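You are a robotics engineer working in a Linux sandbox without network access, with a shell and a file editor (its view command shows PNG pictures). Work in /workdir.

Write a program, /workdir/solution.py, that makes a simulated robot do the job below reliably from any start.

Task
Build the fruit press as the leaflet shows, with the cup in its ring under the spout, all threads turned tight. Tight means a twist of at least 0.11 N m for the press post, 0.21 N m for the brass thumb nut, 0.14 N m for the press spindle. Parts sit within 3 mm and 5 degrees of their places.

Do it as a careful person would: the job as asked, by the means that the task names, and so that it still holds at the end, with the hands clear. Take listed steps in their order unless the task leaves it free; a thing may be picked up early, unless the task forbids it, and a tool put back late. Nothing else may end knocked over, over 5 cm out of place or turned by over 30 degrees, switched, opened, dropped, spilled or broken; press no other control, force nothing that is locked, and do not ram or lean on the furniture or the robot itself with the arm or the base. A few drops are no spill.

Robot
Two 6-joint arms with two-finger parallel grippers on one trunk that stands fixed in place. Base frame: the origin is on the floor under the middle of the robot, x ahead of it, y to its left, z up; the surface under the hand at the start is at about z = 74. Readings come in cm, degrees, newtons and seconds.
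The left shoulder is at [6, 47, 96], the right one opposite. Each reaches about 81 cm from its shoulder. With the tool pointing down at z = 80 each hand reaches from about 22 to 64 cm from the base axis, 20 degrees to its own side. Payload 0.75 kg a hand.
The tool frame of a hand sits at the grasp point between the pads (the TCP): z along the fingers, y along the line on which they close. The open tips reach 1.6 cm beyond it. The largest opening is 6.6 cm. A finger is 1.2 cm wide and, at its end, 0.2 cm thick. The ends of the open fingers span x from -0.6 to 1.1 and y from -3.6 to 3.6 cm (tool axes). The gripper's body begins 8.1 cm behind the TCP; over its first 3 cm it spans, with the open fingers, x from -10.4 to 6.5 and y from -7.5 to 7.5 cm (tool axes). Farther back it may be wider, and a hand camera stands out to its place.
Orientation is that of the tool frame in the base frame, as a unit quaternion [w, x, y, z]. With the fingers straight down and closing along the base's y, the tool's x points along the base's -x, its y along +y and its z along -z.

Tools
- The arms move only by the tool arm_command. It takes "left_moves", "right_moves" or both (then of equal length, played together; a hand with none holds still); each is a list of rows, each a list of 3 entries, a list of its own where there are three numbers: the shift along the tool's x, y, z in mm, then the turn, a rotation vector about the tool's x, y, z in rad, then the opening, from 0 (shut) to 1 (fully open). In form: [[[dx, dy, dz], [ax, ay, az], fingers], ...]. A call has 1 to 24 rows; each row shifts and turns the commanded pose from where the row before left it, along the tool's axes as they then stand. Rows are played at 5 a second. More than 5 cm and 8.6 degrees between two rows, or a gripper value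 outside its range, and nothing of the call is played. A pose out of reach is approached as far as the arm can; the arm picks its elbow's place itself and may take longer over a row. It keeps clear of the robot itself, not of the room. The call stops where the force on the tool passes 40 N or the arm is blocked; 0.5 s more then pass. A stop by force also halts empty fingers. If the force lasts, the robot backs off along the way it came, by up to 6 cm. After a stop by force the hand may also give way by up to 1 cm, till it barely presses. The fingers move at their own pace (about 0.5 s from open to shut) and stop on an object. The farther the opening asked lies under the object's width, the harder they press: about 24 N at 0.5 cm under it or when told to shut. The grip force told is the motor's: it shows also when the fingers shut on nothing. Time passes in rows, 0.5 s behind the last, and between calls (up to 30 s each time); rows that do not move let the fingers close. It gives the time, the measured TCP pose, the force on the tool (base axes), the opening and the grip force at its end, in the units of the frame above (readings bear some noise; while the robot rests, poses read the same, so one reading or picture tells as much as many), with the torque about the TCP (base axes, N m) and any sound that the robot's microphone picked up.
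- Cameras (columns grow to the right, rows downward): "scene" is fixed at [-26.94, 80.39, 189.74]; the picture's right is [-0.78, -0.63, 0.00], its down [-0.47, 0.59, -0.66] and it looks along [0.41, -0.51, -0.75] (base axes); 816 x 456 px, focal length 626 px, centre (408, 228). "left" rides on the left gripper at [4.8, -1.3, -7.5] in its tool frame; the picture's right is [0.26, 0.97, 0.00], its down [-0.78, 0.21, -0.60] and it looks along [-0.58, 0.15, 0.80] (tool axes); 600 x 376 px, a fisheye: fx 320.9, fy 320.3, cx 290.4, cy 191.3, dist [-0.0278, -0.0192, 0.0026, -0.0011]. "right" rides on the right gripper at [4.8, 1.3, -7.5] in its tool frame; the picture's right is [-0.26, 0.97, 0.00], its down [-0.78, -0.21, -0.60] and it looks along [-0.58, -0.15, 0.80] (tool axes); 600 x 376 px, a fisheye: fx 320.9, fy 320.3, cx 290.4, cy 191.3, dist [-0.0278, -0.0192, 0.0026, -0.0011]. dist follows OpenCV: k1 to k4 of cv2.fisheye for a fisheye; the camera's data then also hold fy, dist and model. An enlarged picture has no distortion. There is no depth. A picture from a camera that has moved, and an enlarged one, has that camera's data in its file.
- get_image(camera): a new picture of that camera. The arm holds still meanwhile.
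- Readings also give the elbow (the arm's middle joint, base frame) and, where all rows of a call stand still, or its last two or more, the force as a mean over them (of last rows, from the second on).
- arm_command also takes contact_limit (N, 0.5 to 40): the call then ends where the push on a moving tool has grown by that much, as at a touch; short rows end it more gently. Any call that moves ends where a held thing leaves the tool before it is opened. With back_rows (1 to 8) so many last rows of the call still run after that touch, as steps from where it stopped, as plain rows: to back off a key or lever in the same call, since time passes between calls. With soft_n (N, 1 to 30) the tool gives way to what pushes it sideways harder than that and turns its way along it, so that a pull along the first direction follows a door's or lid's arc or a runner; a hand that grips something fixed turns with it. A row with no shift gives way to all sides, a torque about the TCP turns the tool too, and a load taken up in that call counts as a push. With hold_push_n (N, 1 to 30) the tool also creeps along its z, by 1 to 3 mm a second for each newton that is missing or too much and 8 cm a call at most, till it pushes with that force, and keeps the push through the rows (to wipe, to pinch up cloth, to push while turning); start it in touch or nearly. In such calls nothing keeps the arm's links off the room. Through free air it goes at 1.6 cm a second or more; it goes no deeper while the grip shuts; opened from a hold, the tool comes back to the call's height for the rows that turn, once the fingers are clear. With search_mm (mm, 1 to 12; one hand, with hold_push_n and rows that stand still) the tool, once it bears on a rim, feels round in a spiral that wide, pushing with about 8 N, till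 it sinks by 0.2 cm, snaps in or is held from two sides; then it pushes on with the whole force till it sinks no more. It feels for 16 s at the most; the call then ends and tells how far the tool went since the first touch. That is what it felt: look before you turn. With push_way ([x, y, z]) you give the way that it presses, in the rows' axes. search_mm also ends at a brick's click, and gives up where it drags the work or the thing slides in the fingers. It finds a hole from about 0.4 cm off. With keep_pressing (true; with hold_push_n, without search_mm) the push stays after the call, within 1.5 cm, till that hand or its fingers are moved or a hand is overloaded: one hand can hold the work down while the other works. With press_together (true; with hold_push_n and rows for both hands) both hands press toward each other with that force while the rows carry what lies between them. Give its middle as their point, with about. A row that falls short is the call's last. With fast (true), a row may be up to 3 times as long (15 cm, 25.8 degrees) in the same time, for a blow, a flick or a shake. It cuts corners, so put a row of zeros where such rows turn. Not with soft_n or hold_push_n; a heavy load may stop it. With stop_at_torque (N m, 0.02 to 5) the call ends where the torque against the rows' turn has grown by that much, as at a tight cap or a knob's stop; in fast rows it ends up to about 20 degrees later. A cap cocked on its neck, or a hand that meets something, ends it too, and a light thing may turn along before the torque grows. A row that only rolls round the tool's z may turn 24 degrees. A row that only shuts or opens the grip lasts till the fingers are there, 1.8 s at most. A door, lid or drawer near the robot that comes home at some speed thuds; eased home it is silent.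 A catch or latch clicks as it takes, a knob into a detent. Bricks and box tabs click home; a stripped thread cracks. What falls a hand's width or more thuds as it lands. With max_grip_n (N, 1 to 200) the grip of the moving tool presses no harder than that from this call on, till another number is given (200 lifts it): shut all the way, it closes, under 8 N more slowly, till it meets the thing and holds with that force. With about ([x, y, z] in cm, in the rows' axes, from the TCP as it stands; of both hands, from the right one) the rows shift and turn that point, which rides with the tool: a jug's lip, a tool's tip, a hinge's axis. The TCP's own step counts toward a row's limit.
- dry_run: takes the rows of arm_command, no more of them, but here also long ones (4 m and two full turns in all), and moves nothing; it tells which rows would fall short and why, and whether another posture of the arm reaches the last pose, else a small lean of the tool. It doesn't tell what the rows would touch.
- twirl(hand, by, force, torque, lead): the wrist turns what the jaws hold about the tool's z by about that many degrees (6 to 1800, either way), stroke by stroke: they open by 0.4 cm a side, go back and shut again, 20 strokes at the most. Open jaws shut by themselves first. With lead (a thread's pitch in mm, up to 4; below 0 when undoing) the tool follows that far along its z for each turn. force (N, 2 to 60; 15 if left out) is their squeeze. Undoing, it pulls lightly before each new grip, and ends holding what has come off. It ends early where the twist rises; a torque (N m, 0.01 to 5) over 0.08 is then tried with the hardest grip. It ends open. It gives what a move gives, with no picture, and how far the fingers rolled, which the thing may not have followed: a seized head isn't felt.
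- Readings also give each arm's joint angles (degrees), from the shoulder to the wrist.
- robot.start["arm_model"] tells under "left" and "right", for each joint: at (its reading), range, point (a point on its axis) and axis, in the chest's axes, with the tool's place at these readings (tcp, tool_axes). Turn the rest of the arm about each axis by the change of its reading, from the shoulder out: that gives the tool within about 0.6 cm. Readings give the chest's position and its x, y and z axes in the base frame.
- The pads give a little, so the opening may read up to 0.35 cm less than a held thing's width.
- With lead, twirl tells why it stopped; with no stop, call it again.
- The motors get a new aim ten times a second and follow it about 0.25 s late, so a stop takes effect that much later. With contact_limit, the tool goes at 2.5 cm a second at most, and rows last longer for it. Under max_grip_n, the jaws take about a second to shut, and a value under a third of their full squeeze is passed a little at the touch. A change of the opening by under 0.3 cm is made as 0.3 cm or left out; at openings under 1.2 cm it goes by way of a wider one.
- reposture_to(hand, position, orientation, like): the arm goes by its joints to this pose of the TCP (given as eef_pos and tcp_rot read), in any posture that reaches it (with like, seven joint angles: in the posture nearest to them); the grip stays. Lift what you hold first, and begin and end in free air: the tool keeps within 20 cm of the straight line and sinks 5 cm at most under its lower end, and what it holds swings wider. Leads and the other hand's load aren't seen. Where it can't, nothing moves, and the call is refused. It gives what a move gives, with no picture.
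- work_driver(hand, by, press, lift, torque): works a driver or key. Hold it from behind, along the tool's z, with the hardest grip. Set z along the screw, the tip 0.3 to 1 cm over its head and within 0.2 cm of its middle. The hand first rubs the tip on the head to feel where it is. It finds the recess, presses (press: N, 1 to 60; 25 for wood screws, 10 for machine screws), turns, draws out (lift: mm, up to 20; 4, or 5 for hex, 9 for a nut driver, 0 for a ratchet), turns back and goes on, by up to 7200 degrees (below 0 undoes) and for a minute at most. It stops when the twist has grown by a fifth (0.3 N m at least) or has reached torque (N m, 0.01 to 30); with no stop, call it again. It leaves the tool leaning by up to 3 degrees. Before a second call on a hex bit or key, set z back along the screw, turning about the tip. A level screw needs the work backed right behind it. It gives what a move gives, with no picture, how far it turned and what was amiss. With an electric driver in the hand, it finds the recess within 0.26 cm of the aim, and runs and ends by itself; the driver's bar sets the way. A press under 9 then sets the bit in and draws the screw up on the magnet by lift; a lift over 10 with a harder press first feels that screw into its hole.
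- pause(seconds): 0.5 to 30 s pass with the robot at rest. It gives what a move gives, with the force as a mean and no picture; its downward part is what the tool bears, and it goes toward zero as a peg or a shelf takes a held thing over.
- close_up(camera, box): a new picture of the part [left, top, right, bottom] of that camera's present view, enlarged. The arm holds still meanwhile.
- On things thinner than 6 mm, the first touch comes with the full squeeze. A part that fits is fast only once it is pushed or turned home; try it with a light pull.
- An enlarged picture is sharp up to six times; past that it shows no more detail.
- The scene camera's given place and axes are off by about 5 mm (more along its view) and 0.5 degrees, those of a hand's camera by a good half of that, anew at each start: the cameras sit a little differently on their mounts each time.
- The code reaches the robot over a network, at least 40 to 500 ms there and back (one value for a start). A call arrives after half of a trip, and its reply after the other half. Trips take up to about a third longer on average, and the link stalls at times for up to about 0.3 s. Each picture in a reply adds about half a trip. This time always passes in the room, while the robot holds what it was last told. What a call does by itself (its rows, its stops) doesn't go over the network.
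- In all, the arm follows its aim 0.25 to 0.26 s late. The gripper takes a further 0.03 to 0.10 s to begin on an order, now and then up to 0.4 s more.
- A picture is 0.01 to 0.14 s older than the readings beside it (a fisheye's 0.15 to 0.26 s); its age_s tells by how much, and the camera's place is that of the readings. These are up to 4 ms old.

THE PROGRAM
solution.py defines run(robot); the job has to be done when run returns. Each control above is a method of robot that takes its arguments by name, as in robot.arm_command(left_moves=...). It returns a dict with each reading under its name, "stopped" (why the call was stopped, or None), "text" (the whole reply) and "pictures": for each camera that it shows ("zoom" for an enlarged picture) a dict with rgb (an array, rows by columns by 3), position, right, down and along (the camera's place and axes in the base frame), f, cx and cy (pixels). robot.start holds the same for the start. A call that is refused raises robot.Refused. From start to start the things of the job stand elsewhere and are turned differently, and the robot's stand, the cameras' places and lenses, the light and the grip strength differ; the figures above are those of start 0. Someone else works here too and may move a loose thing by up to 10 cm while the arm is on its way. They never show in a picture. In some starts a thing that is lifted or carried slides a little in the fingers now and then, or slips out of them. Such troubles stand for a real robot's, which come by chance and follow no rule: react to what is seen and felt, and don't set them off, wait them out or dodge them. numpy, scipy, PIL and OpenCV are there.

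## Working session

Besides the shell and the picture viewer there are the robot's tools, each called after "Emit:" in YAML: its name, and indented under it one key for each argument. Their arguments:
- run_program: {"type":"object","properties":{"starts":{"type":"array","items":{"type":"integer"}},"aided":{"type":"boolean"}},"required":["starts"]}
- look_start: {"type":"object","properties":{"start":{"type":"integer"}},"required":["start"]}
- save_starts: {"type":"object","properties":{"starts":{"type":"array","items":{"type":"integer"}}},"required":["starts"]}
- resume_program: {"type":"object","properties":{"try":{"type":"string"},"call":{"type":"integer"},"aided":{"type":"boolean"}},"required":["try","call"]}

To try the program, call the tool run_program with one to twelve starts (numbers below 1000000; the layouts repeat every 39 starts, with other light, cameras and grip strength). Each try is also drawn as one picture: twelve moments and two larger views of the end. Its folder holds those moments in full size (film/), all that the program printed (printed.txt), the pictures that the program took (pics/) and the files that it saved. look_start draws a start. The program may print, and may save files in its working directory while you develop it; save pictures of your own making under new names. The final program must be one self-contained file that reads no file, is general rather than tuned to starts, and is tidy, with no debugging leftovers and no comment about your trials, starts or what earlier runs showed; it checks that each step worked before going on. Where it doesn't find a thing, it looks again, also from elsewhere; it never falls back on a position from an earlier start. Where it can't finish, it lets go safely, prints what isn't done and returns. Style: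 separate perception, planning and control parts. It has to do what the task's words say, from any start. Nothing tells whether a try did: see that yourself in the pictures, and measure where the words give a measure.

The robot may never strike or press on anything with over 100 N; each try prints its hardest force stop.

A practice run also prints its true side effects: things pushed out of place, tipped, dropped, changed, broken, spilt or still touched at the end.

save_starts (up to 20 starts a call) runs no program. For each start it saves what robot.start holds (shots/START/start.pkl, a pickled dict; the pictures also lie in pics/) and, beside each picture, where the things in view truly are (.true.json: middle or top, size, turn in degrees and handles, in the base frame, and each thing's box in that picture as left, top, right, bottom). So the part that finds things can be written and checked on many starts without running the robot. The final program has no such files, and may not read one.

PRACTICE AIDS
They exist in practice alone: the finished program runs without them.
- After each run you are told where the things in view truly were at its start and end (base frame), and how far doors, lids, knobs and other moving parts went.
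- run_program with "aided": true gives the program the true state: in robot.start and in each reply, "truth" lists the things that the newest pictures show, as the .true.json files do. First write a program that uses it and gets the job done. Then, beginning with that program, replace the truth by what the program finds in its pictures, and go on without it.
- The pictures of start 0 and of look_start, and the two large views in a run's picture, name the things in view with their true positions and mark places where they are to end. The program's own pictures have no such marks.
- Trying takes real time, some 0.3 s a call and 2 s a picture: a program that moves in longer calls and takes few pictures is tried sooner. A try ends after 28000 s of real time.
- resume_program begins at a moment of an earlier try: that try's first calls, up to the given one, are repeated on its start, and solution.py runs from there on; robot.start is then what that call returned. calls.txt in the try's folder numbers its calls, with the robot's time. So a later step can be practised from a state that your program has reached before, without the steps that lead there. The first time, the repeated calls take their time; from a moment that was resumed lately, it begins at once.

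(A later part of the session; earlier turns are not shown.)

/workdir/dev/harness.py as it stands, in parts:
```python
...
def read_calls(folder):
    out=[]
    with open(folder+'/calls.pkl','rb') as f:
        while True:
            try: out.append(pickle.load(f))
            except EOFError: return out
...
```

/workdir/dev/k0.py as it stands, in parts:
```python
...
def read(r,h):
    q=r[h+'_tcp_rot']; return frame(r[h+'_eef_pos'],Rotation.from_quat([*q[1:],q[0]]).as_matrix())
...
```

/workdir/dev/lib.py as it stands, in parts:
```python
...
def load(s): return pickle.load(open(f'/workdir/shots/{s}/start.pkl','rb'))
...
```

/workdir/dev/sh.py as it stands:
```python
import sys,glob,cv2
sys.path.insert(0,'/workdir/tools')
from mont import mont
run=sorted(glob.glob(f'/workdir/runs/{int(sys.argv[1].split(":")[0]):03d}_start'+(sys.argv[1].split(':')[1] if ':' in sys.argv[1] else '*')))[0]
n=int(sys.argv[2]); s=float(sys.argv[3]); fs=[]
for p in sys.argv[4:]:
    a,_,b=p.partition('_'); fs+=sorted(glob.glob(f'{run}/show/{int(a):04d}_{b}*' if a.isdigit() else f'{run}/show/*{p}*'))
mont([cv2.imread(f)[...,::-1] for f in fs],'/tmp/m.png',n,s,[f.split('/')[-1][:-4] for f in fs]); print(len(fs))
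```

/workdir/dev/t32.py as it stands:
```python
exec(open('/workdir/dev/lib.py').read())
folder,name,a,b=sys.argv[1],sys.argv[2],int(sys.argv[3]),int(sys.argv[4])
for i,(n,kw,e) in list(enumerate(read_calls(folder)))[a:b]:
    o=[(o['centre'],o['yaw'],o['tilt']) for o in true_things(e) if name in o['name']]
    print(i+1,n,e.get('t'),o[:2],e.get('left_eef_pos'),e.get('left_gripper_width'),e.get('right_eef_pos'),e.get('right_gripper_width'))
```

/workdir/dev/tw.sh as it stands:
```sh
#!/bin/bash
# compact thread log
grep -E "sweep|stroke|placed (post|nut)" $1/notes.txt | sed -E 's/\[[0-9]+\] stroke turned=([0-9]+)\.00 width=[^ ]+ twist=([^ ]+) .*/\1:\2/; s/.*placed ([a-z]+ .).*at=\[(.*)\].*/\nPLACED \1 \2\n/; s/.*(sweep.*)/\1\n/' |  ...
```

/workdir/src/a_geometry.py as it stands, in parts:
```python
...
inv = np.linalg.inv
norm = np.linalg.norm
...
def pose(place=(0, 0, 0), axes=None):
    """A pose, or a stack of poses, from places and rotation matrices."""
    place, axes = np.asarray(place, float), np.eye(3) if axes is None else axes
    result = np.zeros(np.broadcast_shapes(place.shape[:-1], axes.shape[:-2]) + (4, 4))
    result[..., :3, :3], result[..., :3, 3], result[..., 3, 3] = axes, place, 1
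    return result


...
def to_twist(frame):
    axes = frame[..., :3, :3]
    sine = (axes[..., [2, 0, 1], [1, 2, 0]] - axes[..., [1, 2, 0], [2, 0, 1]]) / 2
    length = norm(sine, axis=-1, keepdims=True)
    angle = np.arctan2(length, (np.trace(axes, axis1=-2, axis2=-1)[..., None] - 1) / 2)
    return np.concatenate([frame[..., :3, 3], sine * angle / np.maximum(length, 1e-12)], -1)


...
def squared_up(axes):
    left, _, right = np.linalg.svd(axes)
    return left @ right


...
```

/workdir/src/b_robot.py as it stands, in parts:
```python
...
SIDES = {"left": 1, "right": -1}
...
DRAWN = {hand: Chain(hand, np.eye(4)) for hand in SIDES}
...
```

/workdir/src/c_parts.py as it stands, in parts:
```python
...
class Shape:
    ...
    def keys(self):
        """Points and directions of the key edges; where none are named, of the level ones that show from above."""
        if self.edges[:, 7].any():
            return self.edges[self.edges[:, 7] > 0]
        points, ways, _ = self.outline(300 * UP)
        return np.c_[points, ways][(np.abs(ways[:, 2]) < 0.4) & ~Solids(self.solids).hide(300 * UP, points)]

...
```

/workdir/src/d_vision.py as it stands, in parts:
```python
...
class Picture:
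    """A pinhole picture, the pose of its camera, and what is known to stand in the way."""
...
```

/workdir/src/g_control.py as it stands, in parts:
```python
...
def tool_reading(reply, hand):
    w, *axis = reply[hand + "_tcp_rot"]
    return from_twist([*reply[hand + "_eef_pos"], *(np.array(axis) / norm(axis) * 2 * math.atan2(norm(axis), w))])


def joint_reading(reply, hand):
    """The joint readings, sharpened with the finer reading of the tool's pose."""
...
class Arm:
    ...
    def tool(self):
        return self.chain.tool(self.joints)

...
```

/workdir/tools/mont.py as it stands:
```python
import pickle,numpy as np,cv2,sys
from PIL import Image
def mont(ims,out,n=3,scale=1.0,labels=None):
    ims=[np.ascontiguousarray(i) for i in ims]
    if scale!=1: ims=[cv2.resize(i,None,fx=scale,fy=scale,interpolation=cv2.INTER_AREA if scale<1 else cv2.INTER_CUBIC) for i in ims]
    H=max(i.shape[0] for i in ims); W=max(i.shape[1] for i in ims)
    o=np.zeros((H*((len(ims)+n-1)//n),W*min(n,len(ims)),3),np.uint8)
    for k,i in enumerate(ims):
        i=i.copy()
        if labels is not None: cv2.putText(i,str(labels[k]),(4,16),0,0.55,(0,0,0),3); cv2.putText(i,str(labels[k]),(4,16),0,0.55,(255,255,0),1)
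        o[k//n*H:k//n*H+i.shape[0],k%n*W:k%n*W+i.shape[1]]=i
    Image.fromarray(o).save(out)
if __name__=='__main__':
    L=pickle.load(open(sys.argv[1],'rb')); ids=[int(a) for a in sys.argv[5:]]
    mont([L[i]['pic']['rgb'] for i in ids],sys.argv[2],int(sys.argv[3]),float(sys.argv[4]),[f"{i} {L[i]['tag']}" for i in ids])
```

```bash
cd /workdir; for s in 21 8 19; do echo == $s; dev/tw.sh runs/036_start$s | cut -c1-330; done
```

```text
== 21
 PLACED post 1  0.01 10.8   7.48
sweep left tilt=0 span=325.00
325:0.03 325:0.04 325:0.02 225:0.02
PLACED post 1  0.09 10.68  7.18
325:0.16 25:0.13
PLACED post 1  0.09 10.67  7.29
325:0.14 325:0.12
PLACED post 1  0.13 10.76  7.29
325:0.12 325:0.13
PLACED post 1  0.14 10.77  7.26
325:0.15 245:0.16
PLACED post 1  0.14 10.76  7.25
 PLACED post 2   0.01 -10.81   7.47
sweep right tilt=40 span=140.00
140:0.07 140:0.08 140:0.09 140:0.09 140:0.04 140:0.08 140:0.07 140:0.07 65:0.05
PLACED post 2   0.   -10.81   7.06
35:0.07 35:0.04 35:0.09 35:0.06 35:0.07 35:0.02 35:0.10 35:0.25 35:0.17 35:0.24 35:0.20 35:0.20 35:0.20
PLACED post 2   0.   -10.8    6.97

== 8
 PLACED post 1  0.02 10.82  7.49
sweep left tilt=0 span=325.00
325:0.06 325:0.02 325:-0.01 225:0.04
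PLACED post 1 -0.   10.8   7.13
35:0.00 35:0.03 35:-0.02 35:0.00 35:0.03 35:-0.01 35:0.02 35:0.13 35:0.08 35:0.09 35:0.12 35:0.08 35:0.08 35:0.08 35:0.11 35:0.05 35:0.09 35:0.08 35:0.06 35:0.10
PLACED post 1 -0.   10.8   6.97
35:0.10 35:0.08 35:0.04 35:0.07
PLACED post 1 -0.   10.8   6.97
35:0.05 35:0.10 35:0.08 35:0.08
PLACED post 1 -0.   10.8   6.97
35:0.07 35:0.07 35:0.04 35:0.12
PLACED post 1 -0.   10.8   6.96
 PLACED post 2   0.   -10.81   7.48
sweep right tilt=35 span=135.00
135:0.04 135:0.10 135:0.04 135:0.08 135:0.10 135:0.04 135:0.03 135:0.05 120:0.02
PLACED post 2   0.   -10.8    7.07
35:0.08 35:0.05 35:0.06 35:-0.01 35:0.04 35:0.04 35:0.21 35:0.15 35:0.20 35:0.16 35:0.20 35:0.19 35:0.14 35:0.15
PLACED post 2   0.   -10.8    6.99
 PLACED nut 1 -0.01 10.81 20.53
sweep left tilt=0 span=325.00
325:0.03 325:0.02 325:0.06 325:0.07 325:0.07 325:0.03 150:0.04
PLACED nut 1 -0.  10.8 19.8
35:0.02 35:0.01 35:0.07 35:0.10 35:0.06 35:0.09 35:0.03 35:0.16 35:0.14 35:0.14 35:0.17 35:0.12 35:0.13
PLACED nut 1 -0.   10.8  19.72
35:0.13 35:0.10 35:0.15 35:0.14
PLACED nut 1 -0.   10.8  19.72
35:0.13 35:0.15 35:0.12 35:0.17
PLACED nut 1 -0.   10.8  19.72
35:0.17 35:0.14 35:0.17 35:0.18
PLACED nut 1 -0.   10.8  19.72
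 PLACED nut 2   0.03 -10.81  20.52
sweep right tilt=35 span=125.00
125:0.06 125:0.08 125:0.06 125:0.09 125:0.07 125:0.07 125:0.09 125:0.06 125:0.07 125:0.09 125:0.05 125:0.12 125:0.09 125:0.07 125:0.05 125:0.04 70:0.01
PLACED nut 2   0.01 -10.8   19.8 
35:0.07 35:0.03 35:0.08 35:0.30 35:0.32
PLACED nut 2   0.   -10.8   19.74

== 19
 PLACED post 2 -0.   10.79  7.48
sweep left tilt=35 span=135.00
135:0.08 135:0.04 135:0.09 135:0.03 135:0.07 135:0.07 135:0.09 135:0.05 120:0.07
PLACED post 2  0.   10.8   7.06
35:0.04 35:0.05 35:0.04 35:0.06 35:0.05 35:0.08 35:0.16 35:0.20 35:0.19 35:0.23 35:0.20 35:0.19 35:0.20
PLACED post 2  0.   10.8   6.98
 PLACED post 1   0.   -10.8    7.48
sweep right tilt=0 span=325.00
325:0.03 325:0.02 325:0.01 225:0.02
PLACED post 1   0.   -10.79   7.23
325:0.16 140:0.18
PLACED post 1   0.01 -10.8    7.13
35:0.13 35:0.16 35:0.16 35:0.16 35:0.13 35:0.11 35:0.12 35:0.15 35:0.10 35:0.16 35:0.14 35:0.12 35:0.12 35:0.08 35:0.08 35:0.10 35:0.08 35:0.12 35:0.11 35:0.11 35:0.12
PLACED post 1   0.   -10.8    6.98
 PLACED nut 1 -0.   10.8  20.53
sweep left tilt=20 span=75.00
75:0.06 75:0.05 75:0.04 75:0.05 75:0.02 75:0.01 75:0.06 75:0.05 75:0.05 75:0.07 75:0.04 75:0.04 75:0.11 75:0.08 75:0.07 75:0.08 75:0.05 75:0.06 75:0.05 75:0.08 75:0.08 75:0.03 75:0.07 75:0.05 75:0.05 75:0.05 75:0.07 75:0.05
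PLACED nut 1 -0.01 10.8  19.81
35:0.02 35:0.02 35:0.28 35:0.31
PLACED nut 1 -0.   10.8  19.76
 PLACED nut 2   0.02 -10.81  20.53
sweep right tilt=0 span=325.00
325:0.06 325:0.03 325:0.05 325:0.03 325:0.02 325:0.03 140:0.03
PLACED nut 2   0.  -10.8  19.8
35:0.07 35:0.12 35:0.14 35:0.11 35:0.13 35:0.15 35:0.17 35:0.16 35:0.15 35:0.13 35:0.16 35:0.12 35:0.17
PLACED nut 2  -0.   -10.8   19.72
35:0.17 35:0.17 35:0.16 35:0.16
PLACED nut 2  -0.   -10.8   19.72
35:0.17 35:0.15 35:0.16 35:0.17 35:0.16
PLACED nut 2   0.   -10.8   19.73
35:0.21 35:0.18 35:0.14 35:0.20 35:0.18 35:0.18
PLACED nut 2   0.   -10.8   19.73
```

```bash
cd /workdir; grep -E "measure post|placed post|anchor" runs/036_start21/notes.txt | sed -n 1,40p | cut -c1-140; grep -E "measure post|placed post" runs/036_start19/notes.txt | cut -c1-140 | tail -12
```

```text
[78] anchor left support=0.89 seen=216 err=[ 0.05 -0.02 -0.01  0.   -0.09  0.  ]
[79] anchor right support=0.92 seen=419 err=[-0.21 -0.11 -0.11 -0.13  0.28  0.12]
[89] anchor left support=0.73 seen=518 err=[ 0.03 -0.02  0.01 -0.12 -0.07 -0.05]
[90] anchor right support=0.75 seen=552 err=[-0.2  -0.16 -0.02 -0.11  0.2   0.11]
[99] anchor left support=0.78 seen=156 err=[-0.02  0.02  0.01 -0.02  0.1   0.13]
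[100] anchor right support=0.86 seen=128 err=[ 0.09  0.1   0.18  0.02 -0.12  0.1 ]
[100] measure post 1 left support=0.93 seen=68 err=[-0.13 -0.06 -0.1  -0.2   0.57 -0.  ]
[100] measure post 1 right support=0.93 seen=68 err=[-0.13 -0.06 -0.1  -0.2   0.57 -0.  ]
[112] anchor left support=0.85 seen=201 err=[ 0.13 -0.07 -0.   -0.06  0.03 -0.04]
[113] anchor right support=0.80 seen=180 err=[ 0.02  0.13  0.09  0.07 -0.09  0.07]
[113] measure post 1 left support=0.88 seen=159 err=[ 0.01 -0.    0.   -0.02 -0.04 -0.  ]
[113] measure post 1 right support=0.88 seen=159 err=[ 0.01 -0.    0.   -0.02 -0.04 -0.  ]
[113] placed post 1 off=[ 0.01 -0.    0.   -0.02 -0.04 -0.  ] at=[ 0.01 10.8   7.48] yaw=0.00
[146] anchor left support=0.72 seen=209 err=[ 0.02  0.03 -0.01  0.03 -0.04 -0.04]
[147] anchor right support=0.38 seen=190 err=[ 0.1  -0.03  0.05 -0.06 -0.12 -0.17]
[147] measure post 1 left support=0.50 seen=158 err=[ 0.09 -0.12  0.12 -0.37 -0.15 -0.  ]
[147] measure post 1 right support=0.50 seen=158 err=[ 0.09 -0.12  0.12 -0.37 -0.15 -0.  ]
[147] placed post 1 off=[ 0.09 -0.12  0.12 -0.37 -0.15 -0.  ] at=[ 0.09 10.68  7.18] yaw=0.00
[163] anchor left support=0.72 seen=203 err=[-0.04 -0.01 -0.05  0.01  0.08 -0.1 ]
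[164] anchor right support=0.37 seen=186 err=[ 0.07 -0.11 -0.15 -0.12 -0.09 -0.22]
[164] measure post 1 left support=0.57 seen=158 err=[ 0.09 -0.13  0.23 -0.24 -0.04 -0.  ]
[164] measure post 1 right support=0.57 seen=158 err=[ 0.09 -0.13  0.23 -0.24 -0.04 -0.  ]
[164] placed post 1 off=[ 0.09 -0.13  0.23 -0.24 -0.04 -0.  ] at=[ 0.09 10.67  7.29] yaw=0.00
[184] anchor left support=0.74 seen=211 err=[-0.01 -0.01 -0.    0.02  0.04 -0.06]
[185] anchor right support=0.38 seen=186 err=[ 0.08 -0.12 -0.16 -0.22 -0.1  -0.21]
[185] measure post 1 left support=0.52 seen=158 err=[ 0.13 -0.04  0.22  0.1  -0.23 -0.  ]
[185] measure post 1 right support=0.52 seen=158 err=[ 0.13 -0.04  0.22  0.1  -0.23 -0.  ]
[185] placed post 1 off=[ 0.13 -0.04  0.22  0.1  -0.23 -0.  ] at=[ 0.13 10.76  7.29] yaw=-0.00
[205] anchor left support=0.72 seen=199 err=[-0.    0.02 -0.03  0.04  0.03 -0.04]
[206] anchor right support=0.39 seen=192 err=[ 0.14 -0.    0.07  0.03 -0.22 -0.14]
[206] measure post 1 left support=0.56 seen=158 err=[ 0.14 -0.03  0.2   0.11 -0.24  0.  ]
[206] measure post 1 right support=0.56 seen=158 err=[ 0.14 -0.03  0.2   0.11 -0.24  0.  ]
[206] placed post 1 off=[ 0.14 -0.03  0.2   0.11 -0.24  0.  ] at=[ 0.14 10.77  7.26] yaw=-0.00
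[224] anchor left support=0.73 seen=204 err=[-0.    0.01 -0.    0.01  0.04 -0.05]
[225] anchor right support=0.40 seen=186 err=[ 0.08 -0.14 -0.18 -0.3  -0.07 -0.19]
[225] measure post 1 left support=0.55 seen=158 err=[ 0.14 -0.04  0.19  0.05 -0.26 -0.  ]
[225] measure post 1 right support=0.55 seen=158 err=[ 0.14 -0.04  0.19  0.05 -0.26 -0.  ]
[225] placed post 1 off=[ 0.14 -0.04  0.19  0.05 -0.26 -0.  ] at=[ 0.14 10.76  7.25] yaw=-0.00
[238] anchor left support=0.79 seen=167 err=[ 0.25 -0.08  0.35  0.03 -0.52 -0.02]
[239] anchor right support=0.82 seen=78 err=[-0.02 -0.04  0.   -0.16 -0.    0.13]
[266] measure post 1 left support=0.88 seen=158 err=[ 0.   -0.    0.   -0.   -0.02  0.  ]
[266] measure post 1 right support=0.88 seen=158 err=[ 0.   -0.    0.   -0.   -0.02  0.  ]
[266] placed post 1 off=[ 0.   -0.    0.   -0.   -0.02  0.  ] at=[  0.   -10.8    7.48] yaw=0.00
[299] measure post 1 left support=0.73 seen=158 err=[ 0.    0.01  0.16  0.13  0.26 -0.  ]
[299] measure post 1 right support=0.73 seen=158 err=[ 0.    0.01  0.16  0.13  0.26 -0.  ]
[299] placed post 1 off=[ 0.    0.01  0.16  0.13  0.26 -0.  ] at=[  0.   -10.79   7.23] yaw=0.00
[316] measure post 1 left support=0.79 seen=158 err=[ 0.01  0.    0.07  0.04  0.1  -0.  ]
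[316] measure post 1 right support=0.79 seen=158 err=[ 0.01  0.    0.07  0.04  0.1  -0.  ]
[316] placed post 1 off=[ 0.01  0.    0.07  0.04  0.1  -0.  ] at=[  0.01 -10.8    7.13] yaw=0.00
[386] measure post 1 left support=0.75 seen=158 err=[ 0.    0.    0.    0.01 -0.    0.  ]
[386] measure post 1 right support=0.75 seen=158 err=[ 0.    0.    0.    0.01 -0.    0.  ]
[386] placed post 1 off=[ 0.    0.    0.    0.01 -0.    0.  ] at=[  0.   -10.8    6.98] yaw=0.00
```

```bash
cd /workdir; python dev/sh.py 36:21 3 0.8 113_anchor 113_measurepost1_right 147_anchor 147_measurepost1_left 147_measurepost1_right 146_anchor
```

```text
3
```

View /tmp/m.png

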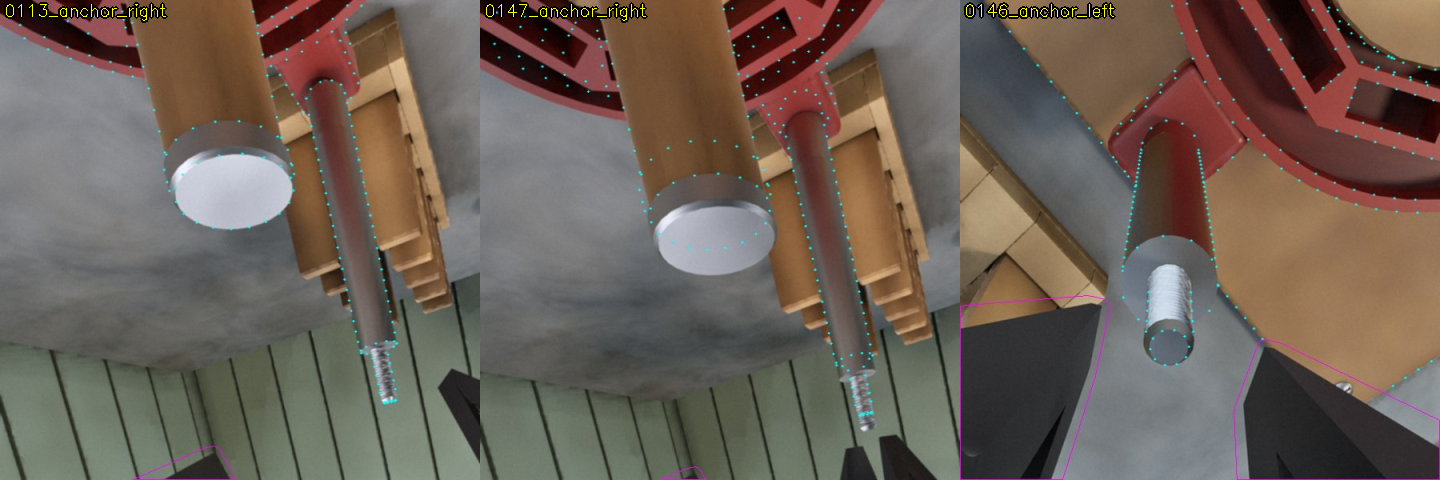

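```bash
cd /workdir; python - <<'E'
exec(open('/workdir/dev/lib.py').read())
L=read_calls('/workdir/runs/036_start21')
for i in range(106,150):
    n,kw,e=L[i]
    print(i+1,n,[k for k in kw if k!='box'],e.get('right_eef_pos'),e.get('right_joint angles'),e.get('right_wrist_force'),e.get('left_eef_pos'))
E
```

```text
107 arm_command ['left_moves'] [29.79, -41.11, 117.98] [14.0, -23.6, 0.0, 90.4, -0.1, 103.2, 0.2] [0.6, 0.1, 0.9] [50.56, 16.13, 92.61]
108 arm_command ['left_moves'] [29.78, -41.11, 117.98] [14.0, -23.6, 0.0, 90.4, -0.1, 103.2, 0.2] [0.9, 0.2, -0.5] [50.57, 16.13, 92.65]
109 arm_command ['left_moves'] [29.77, -41.12, 117.99] [14.0, -23.6, 0.0, 90.4, -0.1, 103.2, 0.2] [0.7, 0.6, 0.2] [49.22, 16.12, 94.13]
110 arm_command ['left_moves'] [29.77, -41.12, 117.99] [14.0, -23.6, 0.0, 90.4, -0.1, 103.2, 0.2] [1.3, 0.8, -0.1] [47.31, 16.05, 96.39]
111 arm_command ['right_moves'] [47.78, 3.37, 97.81] [41.5, 35.3, 0.0, 71.9, 59.6, 35.4, -79.7] [-1.4, -0.9, 0.0] [47.19, 16.09, 96.41]
112 close_up ['camera'] None None None None
113 close_up ['camera'] None None None None
114 arm_command ['left_moves'] [47.79, 3.39, 97.71] [41.6, 35.4, 0.0, 71.9, 59.8, 35.3, -79.8] [-1.3, -0.9, 0.9] [48.91, 17.97, 100.45]
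115 arm_command ['left_moves'] [47.79, 3.39, 97.66] [41.6, 35.4, 0.0, 71.9, 59.8, 35.3, -79.8] [-1.0, -0.5, 1.6] [50.7, 16.0, 94.62]
116 arm_command ['left_moves'] [47.8, 3.39, 97.62] [41.6, 35.4, 0.0, 71.9, 59.8, 35.3, -79.8] [-0.5, -1.8, 0.8] [50.71, 15.99, 92.51]
117 arm_command ['left_moves'] [47.8, 3.39, 97.61] [41.6, 35.5, 0.0, 71.9, 59.8, 35.3, -79.8] [-1.0, -1.0, 0.5] [50.69, 16.04, 92.44]
118 arm_command ['left_moves', 'stop_at_torque'] [47.8, 3.41, 97.56] [41.6, 35.5, 0.0, 71.9, 59.8, 35.3, -79.8] [-0.4, 0.5, 0.7] [51.22, 15.9, 92.42]
119 arm_command ['left_moves', 'stop_at_torque'] [47.79, 3.42, 97.52] [41.6, 35.5, 0.0, 71.9, 59.8, 35.3, -79.8] [-0.2, 0.3, 0.8] [50.89, 15.47, 92.37]
120 arm_command ['left_moves', 'stop_at_torque'] [47.77, 3.41, 97.48] [41.6, 35.6, 0.0, 71.9, 59.8, 35.3, -79.8] [-0.4, -1.5, -0.3] [50.57, 15.91, 92.36]
121 arm_command ['left_moves'] [47.76, 3.42, 97.44] [41.6, 35.6, 0.0, 71.9, 59.8, 35.3, -79.8] [0.6, -0.2, 0.4] [50.88, 15.42, 92.55]
122 arm_command ['left_moves'] [47.77, 3.43, 97.41] [41.6, 35.6, 0.0, 71.9, 59.8, 35.2, -79.8] [-0.1, -0.2, -0.6] [51.12, 15.85, 92.38]
123 arm_command ['left_moves'] [47.78, 3.4, 97.34] [41.6, 35.7, 0.0, 71.9, 59.4, 35.3, -79.5] [-0.8, -0.9, -0.4] [50.68, 15.98, 92.57]
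124 arm_command ['left_moves'] [47.78, 3.41, 97.34] [41.6, 35.7, 0.0, 71.9, 59.4, 35.3, -79.5] [-0.9, -1.3, 0.5] [50.7, 16.01, 92.59]
125 arm_command ['left_moves', 'stop_at_torque'] [47.78, 3.42, 97.33] [41.6, 35.7, 0.0, 71.9, 59.3, 35.3, -79.5] [-2.0, -0.6, -0.8] [51.15, 15.86, 92.53]
126 arm_command ['left_moves', 'stop_at_torque'] [47.77, 3.43, 97.33] [41.6, 35.7, 0.0, 71.8, 59.3, 35.3, -79.5] [-1.4, -0.8, 0.3] [50.85, 15.52, 92.5]
127 arm_command ['left_moves', 'stop_at_torque'] [47.77, 3.43, 97.32] [41.6, 35.7, 0.0, 71.8, 59.3, 35.3, -79.5] [-0.1, -0.9, 0.6] [50.61, 15.9, 92.46]
128 arm_command ['left_moves'] [47.76, 3.44, 97.31] [41.6, 35.7, 0.0, 71.8, 59.3, 35.3, -79.5] [-0.3, -0.8, -0.1] [50.88, 15.44, 92.44]
129 arm_command ['left_moves'] [47.76, 3.44, 97.3] [41.6, 35.7, 0.0, 71.8, 59.3, 35.3, -79.5] [-0.2, 0.4, 0.6] [51.16, 15.88, 92.37]
130 arm_command ['left_moves'] [47.76, 3.44, 97.29] [41.6, 35.8, 0.0, 71.8, 59.3, 35.3, -79.5] [-0.5, -0.6, 0.1] [50.75, 15.96, 92.39]
131 arm_command ['left_moves'] [47.75, 3.44, 97.28] [41.6, 35.8, 0.0, 71.8, 59.3, 35.4, -79.5] [-0.4, 0.4, 0.0] [50.74, 15.96, 92.4]
132 arm_command ['left_moves', 'stop_at_torque'] [47.74, 3.45, 97.27] [41.6, 35.8, 0.0, 71.8, 59.3, 35.4, -79.5] [-0.7, 0.0, 0.6] [51.13, 15.86, 92.35]
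133 arm_command ['left_moves', 'stop_at_torque'] [47.74, 3.45, 97.27] [41.7, 35.8, 0.0, 71.8, 59.3, 35.4, -79.5] [0.4, 0.2, 1.1] [50.89, 15.54, 92.29]
134 arm_command ['left_moves', 'stop_at_torque'] [47.74, 3.45, 97.26] [41.7, 35.8, 0.0, 71.8, 59.3, 35.4, -79.5] [-0.6, 0.2, -0.1] [50.65, 15.88, 92.26]
135 arm_command ['left_moves'] [47.74, 3.45, 97.25] [41.7, 35.8, 0.0, 71.8, 59.3, 35.4, -79.5] [-0.9, -1.1, -0.1] [50.89, 15.56, 92.29]
136 arm_command ['left_moves'] [47.73, 3.45, 97.24] [41.7, 35.8, 0.0, 71.8, 59.3, 35.4, -79.5] [1.1, 0.4, 0.2] [51.14, 15.75, 92.28]
137 arm_command ['left_moves'] [47.73, 3.45, 97.24] [41.7, 35.8, 0.0, 71.8, 59.3, 35.4, -79.5] [0.2, -0.6, 0.7] [50.79, 16.07, 92.27]
138 arm_command ['left_moves'] [47.73, 3.45, 97.24] [41.7, 35.8, 0.0, 71.8, 59.3, 35.4, -79.5] [0.5, -0.5, 0.5] [50.72, 16.02, 92.26]
139 arm_command ['left_moves', 'stop_at_torque'] [47.73, 3.45, 97.23] [41.7, 35.8, 0.0, 71.8, 59.3, 35.4, -79.5] [-0.7, -0.2, -0.4] [51.18, 15.83, 92.21]
140 arm_command ['left_moves', 'stop_at_torque'] [47.73, 3.45, 97.23] [41.7, 35.8, 0.0, 71.8, 59.3, 35.4, -79.5] [0.2, 0.7, -0.4] [50.86, 15.48, 92.19]
141 arm_command ['left_moves'] [47.73, 3.45, 97.2] [41.7, 35.8, 0.0, 71.8, 59.3, 35.4, -79.5] [-1.1, -0.5, 0.0] [51.2, 15.79, 92.16]
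142 arm_command ['left_moves'] [47.73, 3.45, 97.2] [41.7, 35.8, 0.0, 71.8, 59.3, 35.4, -79.5] [-0.2, 0.0, -0.9] [50.73, 15.96, 92.13]
143 arm_command ['left_moves'] [47.73, 3.45, 97.2] [41.7, 35.8, 0.0, 71.8, 59.3, 35.4, -79.5] [0.1, -0.3, 0.0] [50.72, 15.98, 92.14]
144 arm_command ['left_moves'] [47.73, 3.45, 97.2] [41.7, 35.8, 0.0, 71.8, 59.3, 35.4, -79.5] [0.1, 0.4, -0.3] [50.72, 15.98, 94.21]
145 arm_command ['left_moves'] [47.73, 3.45, 97.2] [41.7, 35.8, 0.0, 71.8, 59.3, 35.4, -79.5] [-0.2, 1.4, -0.1] [50.71, 15.94, 97.19]
146 close_up ['camera'] None None None None
147 close_up ['camera'] None None None None
148 arm_command ['left_moves'] [47.73, 3.45, 97.19] [41.7, 35.8, 0.0, 71.8, 59.3, 35.4, -79.5] [-0.3, 0.1, -0.9] [50.63, 15.98, 94.39]
149 arm_command ['left_moves'] [47.73, 3.45, 97.19] [41.7, 35.8, 0.0, 71.8, 59.3, 35.4, -79.5] [-0.3, 1.1, 0.1] [50.68, 15.97, 92.79]
150 arm_command ['left_moves'] [47.73, 3.45, 97.19] [41.7, 35.8, 0.0, 71.8, 59.3, 35.4, -79.5] [-0.1, 1.1, 0.1] [50.73, 16.02, 92.75]
```

```bash
cd /workdir; export OMP_NUM_THREADS=1 OPENBLAS_NUM_THREADS=1; python - <<'E'
exec(open('/workdir/dev/lib.py').read())
np.set_printoptions(precision=3)
L=read_calls('/workdir/runs/036_start21'); st=load(21)
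print({k:v for k,v in L[112][2]['pictures']['zoom'].items() if k!='rgb'}); print(L[112][2]['text']); print(L[112][2].keys())
print({k:v for k,v in st['pictures']['right'].items() if k!='rgb'})
mounts={h: inv(tool_reading(st, h)) @ Picture(st["pictures"][h]).stated for h in SIDES}
last=None
for i,(n,kw,e) in enumerate(L[:150]):
    if 'left_eef_pos' in e: last=e
    if n=='close_up' and kw['camera'] in SIDES:
        h=kw['camera']; d=e['pictures']['zoom']; S=pose(d["position"], squared_up(np.stack([d["right"], d["down"], d["along"]], 1)))
        nxt=next(x[2] for x in L[i:] if 'left_eef_pos' in x[2])
        T=S@inv(mounts[h]); a=DRAWN[h].tool(joint_reading(last,h)); b=DRAWN[h].tool(joint_reading(nxt,h))
        print(i+1,h,(T-a)[:3,3],np.degrees(to_twist(inv(a)@T)[3:]), (b-a)[:3,3] if norm((b-a)[:3,3])<1 else '')
E
```

```text
{'position': array([44.98, -5.12, 97.38]), 'right': array([-0.941,  0.304,  0.149]), 'down': array([ 0.115, -0.128,  0.985]), 'along': array([0.318, 0.944, 0.086]), 'f': 550.2, 'cx': 458.5, 'cy': 637.1, 'age_s': 0.203}
1.71 times; it has an f, cx and cy of its own
dict_keys(['stopped', 'text', '1.71 times; it has an f, cx and cy of its own', 'truth', 'pictures'])
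{'position': array([ 22.72,  -7.32, 113.2 ]), 'right': array([ 0.252,  0.968, -0.013]), 'down': array([ 0.779, -0.195,  0.596]), 'along': array([ 0.574, -0.16 , -0.803]), 'f': 320.9, 'cx': 290.4, 'cy': 191.3, 'fy': 320.3, 'dist': array([-0.028, -0.019,  0.003, -0.001]), 'model': 'fisheye', 'age_s': 0.189}
6 left [0.029 0.001 0.002] [-0.074 -0.094  0.152] 
8 left [0.026 0.012 0.02 ] [-0.067  0.024  0.102] 
10 left [ 0.033 -0.012 -0.   ] [-0.022 -0.07   0.1  ] 
13 left [ 0.009 -0.01   0.004] [ 0.097 -0.073  0.099] 
15 left [ 0.015 -0.023  0.011] [0.055 0.005 0.033] 
17 left [0.051 0.007 0.002] [-0.002 -0.005  0.059] 
19 left [0.059 0.017 0.011] [ 0.147 -0.129  0.157] 
22 right [ 0.002  0.011 -0.039] [-0.001 -0.019 -0.207] 
24 right [-0.053  0.009 -0.021] [ 0.    -0.052 -0.012] 
26 right [-0.103 -0.068 -0.038] [-0.072  0.045  0.008] 
28 right [-0.038 -0.06   0.013] [-0.029  0.02   0.018] 
32 right [-0.071 -0.003 -0.047] [ 0.017  0.063 -0.06 ] 
34 right [-0.102  0.008 -0.025] [-0.066  0.087  0.019] 
37 right [-0.019 -0.026  0.028] [ 0.04  -0.049 -0.001] 
42 left [ 0.075 -0.035  0.047] [-0.091 -0.183  0.061] 
44 left [ 0.024  0.013 -0.022] [-0.033 -0.083  0.044] 
46 left [0.033 0.011 0.027] [-0.017 -0.147  0.1  ] 
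48 left [-0.019 -0.003 -0.003] [ 0.012 -0.108  0.047] 
50 left [ 0.066 -0.023  0.056] [ 0.099 -0.222  0.045] 
53 right [0.024 0.058 0.059] [ 0.035 -0.215 -0.094] 
55 right [-0.007  0.027  0.019] [ 0.037 -0.112  0.048] 
57 right [-0.028  0.008  0.019] [ 0.046 -0.078 -0.002] 
59 right [ 0.02  -0.008  0.052] [-0.012 -0.172  0.291] 
61 right [0.031 0.064 0.045] [ 0.    -0.089 -0.015] 
65 left [ 0.032 -0.022 -0.029] [ 0.007 -0.192  0.069] 
67 left [-0.1    0.019 -0.049] [0.002 0.012 0.067] 
69 left [ 0.015  0.029 -0.008] [-0.041 -0.107  0.067] 
71 left [ 0.035 -0.04  -0.008] [ 0.116 -0.132  0.015] 
78 left [0.014 0.005 0.062] [ 0.032 -0.093  0.145] 
79 right [-0.014 -0.094 -0.06 ] [-0.005 -0.022 -0.061] [ 0.021  0.03  -0.   ]
89 left [ 0.016  0.007 -0.004] [ 0.007 -0.091  0.072] [-0.02   0.051  0.09 ]
90 right [ 0.008 -0.105 -0.068] [-0.017 -0.052 -0.023] 
93 left [-0.01   0.051 -0.092] [-0.008 -0.076  0.028] 
99 left [-0.024  0.019  0.033] [ 0.054 -0.152  0.049] [-0.08  0.   -0.26]
100 right [-0.003  0.012  0.02 ] [-0.025 -0.055  0.012] [-0.019 -0.     0.   ]
112 left [ 0.004  0.004 -0.005] [ 0.014 -0.139  0.053] 
113 right [ 0.004 -0.077 -0.016] [ 0.041 -0.079  0.007] [ 0.01   0.022 -0.1  ]
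146 left [ 0.047 -0.038  0.006] [ 0.06  -0.025  0.07 ] 
147 right [ 0.002 -0.069  0.   ] [ 0.02  -0.036 -0.025] [-0.   -0.   -0.01]
```

```bash
cd /workdir; tail -n +1 runs/036_start26/notes.txt | sed -n '/pick post/,+8p' | head -24 | cut -c1-170; python dev/t32.py runs/036_start26 "press post" 96 108 | cut -c1-200; echo; sed -n '/pick post/,$p' runs/036_start11/notes.txt | cut -c1-170;  python dev/t32.py runs/036_start11 "press post" 90 101 | cut -c1-200; echo; sed -n '/pick cup/,$p' runs/036_start25/notes.txt | cut -c1-170; python dev/t32.py runs/036_start25 "cup" 928 940 | cut -c1-200
```

```text
[92] pick post 1 left cost=0.60 width=1.80 at=[ 0.   0.  10.3] tilt=39.89
[96] locate post rack support=0.81 seen=178 err=[-0.07  0.02 -0.05  0.07  0.1  -0.12]
[96] locate post 1 support=0.85 seen=79 err=[ 0.02 -0.    0.01 -0.02 -0.08 -0.  ]
[98] approach 0 off=0.25 miss=[ 0.09  0.13 -0.19] force=[-4.7  5.4  0.1]
[99] approach 1 off=0.20 miss=[-0.07 -0.12 -0.15] force=[-3.7  5.2  0.1]
[100] approach 2 off=0.09 miss=[ 0.08  0.04 -0.  ] force=[-4.8  5.1 -0.4]
[101] closed post 1 width=1.73 wanted=1.80 error=[-0.   -0.09 -0.   -0.11 -0.16 -0.15] grip=32.80
[108] pick post 2 right cost=0.32 width=1.80 at=[ 0.   0.  10.3] tilt=29.86
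[110] locate post rack support=0.83 seen=205 err=[ 0.08 -0.1   0.04  0.09 -0.11  0.09]
97 arm_command 243.2 [([45.2, -10.2, 83.7], -90.0, 0)] [44.44, -8.3, 87.65] 2.9 [30.08, -41.1, 117.99] 6.61
98 arm_command 244.7 [([45.2, -10.2, 83.7], -90.0, 0)] [44.98, -9.37, 86.41] 2.9 [30.07, -41.1, 117.98] 6.61
99 arm_command 246.4 [([45.2, -10.2, 83.7], -90.0, 0)] [44.83, -9.62, 86.45] 2.9 [30.05, -41.11, 117.99] 6.61
100 arm_command 248.2 [([45.2, -10.2, 83.7], -90.0, 0)] [44.98, -9.46, 86.6] 2.9 [30.04, -41.12, 117.98] 6.61
101 arm_command 249.7 [([45.3, -10.2, 83.7], -90.0, 1)] [45.04, -9.58, 86.72] 1.73 [30.03, -41.12, 117.98] 6.61
102 arm_command 251.6 [([45.2, -10.1, 83.8], -81.0, 1)] [45.29, -9.92, 90.04] 0.67 [30.02, -41.12, 117.98] 6.61
103 arm_command 252.7 [([45.2, -10.1, 83.7], -81.0, 1)] [45.34, -10.01, 90.55] 1.67 [30.01, -41.12, 117.97] 6.61
104 arm_command 255.0 [([45.2, -10.1, 83.7], -81.0, 0)] [43.99, -6.34, 95.04] 1.67 [29.99, -41.1, 117.98] 6.61
105 arm_command 257.2 [([45.2, -10.1, 83.7], -81.0, 0)] [39.97, 0.92, 100.32] 1.67 [29.98, -41.11, 117.98] 6.61
106 close_up None [([45.2, -10.1, 83.7], -81.0, 0)] None None None None
107 arm_command 259.9 [([45.2, -10.1, 83.7], -81.0, 0)] [49.98, 7.16, 96.46] 1.67 [29.97, -41.11, 117.99] 6.61
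108 close_up None [([45.2, -10.1, 83.7], -81.0, 0)] None None None None

[90] pick post 1 left cost=1.76 width=1.80 at=[ 0.   0.  10.3] tilt=59.88
[93] locate post rack support=0.82 seen=249 err=[-0.06 -0.01  0.07  0.01  0.12 -0.07]
[93] locate post 1 support=0.88 seen=80 err=[ 0.01 -0.   -0.   -0.02 -0.03 -0.  ]
[95] approach 0 off=0.19 miss=[-0.08  0.12 -0.12] force=[-2.1  5.9  1.9]
[96] closed post 1 width=1.72 wanted=1.80 error=[-0.17 -0.06 -0.06 -0.18 -0.01 -0.  ] grip=26.40
[97] seat left post cost=0.60 seat=0
[97] side view merit=22.87 stay=False sight=[-13.41 -13.4   14.96] across=0.45
91 arm_command 239.6 [([49.7, -13.9, 83.7], -96.0, 0)] [51.95, -1.36, 94.41] 2.86 [59.57, -8.82, 89.56] 6.6
92 arm_command 244.2 [([49.7, -13.9, 83.7], -96.0, 0)] [43.92, -12.07, 89.72] 2.86 [59.57, -8.83, 89.53] 6.6
93 close_up None [([49.7, -13.9, 83.7], -96.0, 0)] None None None None
94 arm_command 246.5 [([49.7, -13.9, 83.7], -96.0, 0)] [46.26, -13.62, 88.18] 2.86 [59.57, -8.83, 89.51] 6.6
95 arm_command 248.1 [([49.7, -13.9, 83.7], -96.0, 0)] [47.58, -14.46, 87.32] 2.86 [59.57, -8.83, 89.5] 6.6
96 arm_command 249.3 [([49.8, -13.9, 83.7], -95.0, 0)] [47.62, -14.48, 87.34] 1.72 [59.57, -8.83, 89.5] 6.6
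97 arm_command 251.3 [([49.6, -13.8, 83.7], -96.0, 1)] [47.42, -14.43, 87.41] 1.74 [59.57, -8.84, 89.49] 6.6
98 arm_command 255.1 [([49.6, -13.9, 84.0], -96.0, 1)] [47.4, -14.47, 87.67] 1.72 [50.51, 7.17, 101.14] 6.6
99 arm_command 260.6 [([49.7, -13.9, 84.0], -92.0, 1)] [47.45, -14.49, 88.08] 1.72 [30.02, -40.99, 118.08] 6.6
100 arm_command 263.3 [([52.3, -11.9, 84.5], -72.0, 22)] [51.06, -11.52, 88.53] 1.72 [29.9, -41.04, 118.05] 6.6
101 reposture_to 264.3 [([52.1, -12.1, 84.4], -73.0, 21)] [50.87, -11.69, 88.48] 1.72 [29.9, -41.04, 118.05] 6.6

[929] pick cup left cost=0.00 width=5.45 at=[0.  0.  2.5] tilt=0.36
[931] locate cup support=0.78 seen=123 err=[ 0.05  0.1  -0.14 -0.34  0.15 -0.  ]
[933] approach 0 off=0.33 miss=[-0.33 -0.04  0.  ] force=[1.  0.5 0.5]
[934] approach 1 off=0.15 miss=[-0.14 -0.02  0.03] force=[0.6 0.1 1.8]
[935] closed cup width=5.34 wanted=5.45 error=[ 0.14 -0.02 -0.03 -0.03  0.33  0.44] grip=28.90
[936] seat cup cost=0.00 seat=0
[936] side view merit=13.13 stay=False sight=[ -0.93 -19.7   13.94] across=0.78
929 arm_command 2070.9 [([56.6, 55.7, 75.7], 153.0, 0)] [30.08, 40.89, 118.02] 1.99 [49.33, -1.95, 104.34] 3.55
930 arm_command 2076.0 [([56.6, 55.7, 75.7], 153.0, 0)] [56.39, 55.43, 83.18] 6.59 [49.35, -1.96, 104.33] 3.55
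931 close_up None [([56.6, 55.7, 75.7], 153.0, 0)] None None None None
932 arm_command 2078.2 [([56.6, 55.7, 75.7], 153.0, 0)] [56.71, 55.8, 79.69] 6.59 [49.36, -1.96, 104.32] 3.55
933 arm_command 2079.7 [([56.6, 55.7, 75.7], 153.0, 0)] [56.51, 55.62, 77.89] 6.59 [49.37, -1.96, 104.31] 3.55
934 arm_command 2081.4 [([56.6, 55.7, 75.7], 153.0, 0)] [56.7, 55.63, 77.92] 6.59 [49.37, -1.96, 104.31] 3.55
935 arm_command 2083.0 [([56.6, 55.6, 75.7], 153.0, 0)] [56.69, 55.64, 77.85] 5.34 [49.38, -1.96, 104.3] 3.55
936 arm_command 2084.9 [([56.4, 55.6, 78.4], 153.0, 0)] [56.46, 55.59, 80.53] 5.34 [49.37, -2.01, 104.26] 3.55
937 arm_command 2088.4 [([56.5, 55.6, 78.5], 153.0, 0)] [56.51, 55.6, 80.71] 5.34 [39.79, 0.24, 101.44] 3.55
938 arm_command 2091.7 [([56.5, 55.6, 78.6], 153.0, 0)] [56.58, 55.59, 80.81] 5.34 [32.26, -4.92, 83.37] 3.55
939 arm_command 2094.6 [([55.6, 55.5, 75.7], 154.0, 0)] [56.05, 55.4, 87.9] 0.0 [32.19, -4.95, 83.19] 3.55
940 reposture_to 2095.6 [([55.6, 55.5, 75.7], 154.0, 0)] [56.09, 55.41, 87.89] 0.0 [32.19, -4.95, 83.19] 3.55
```

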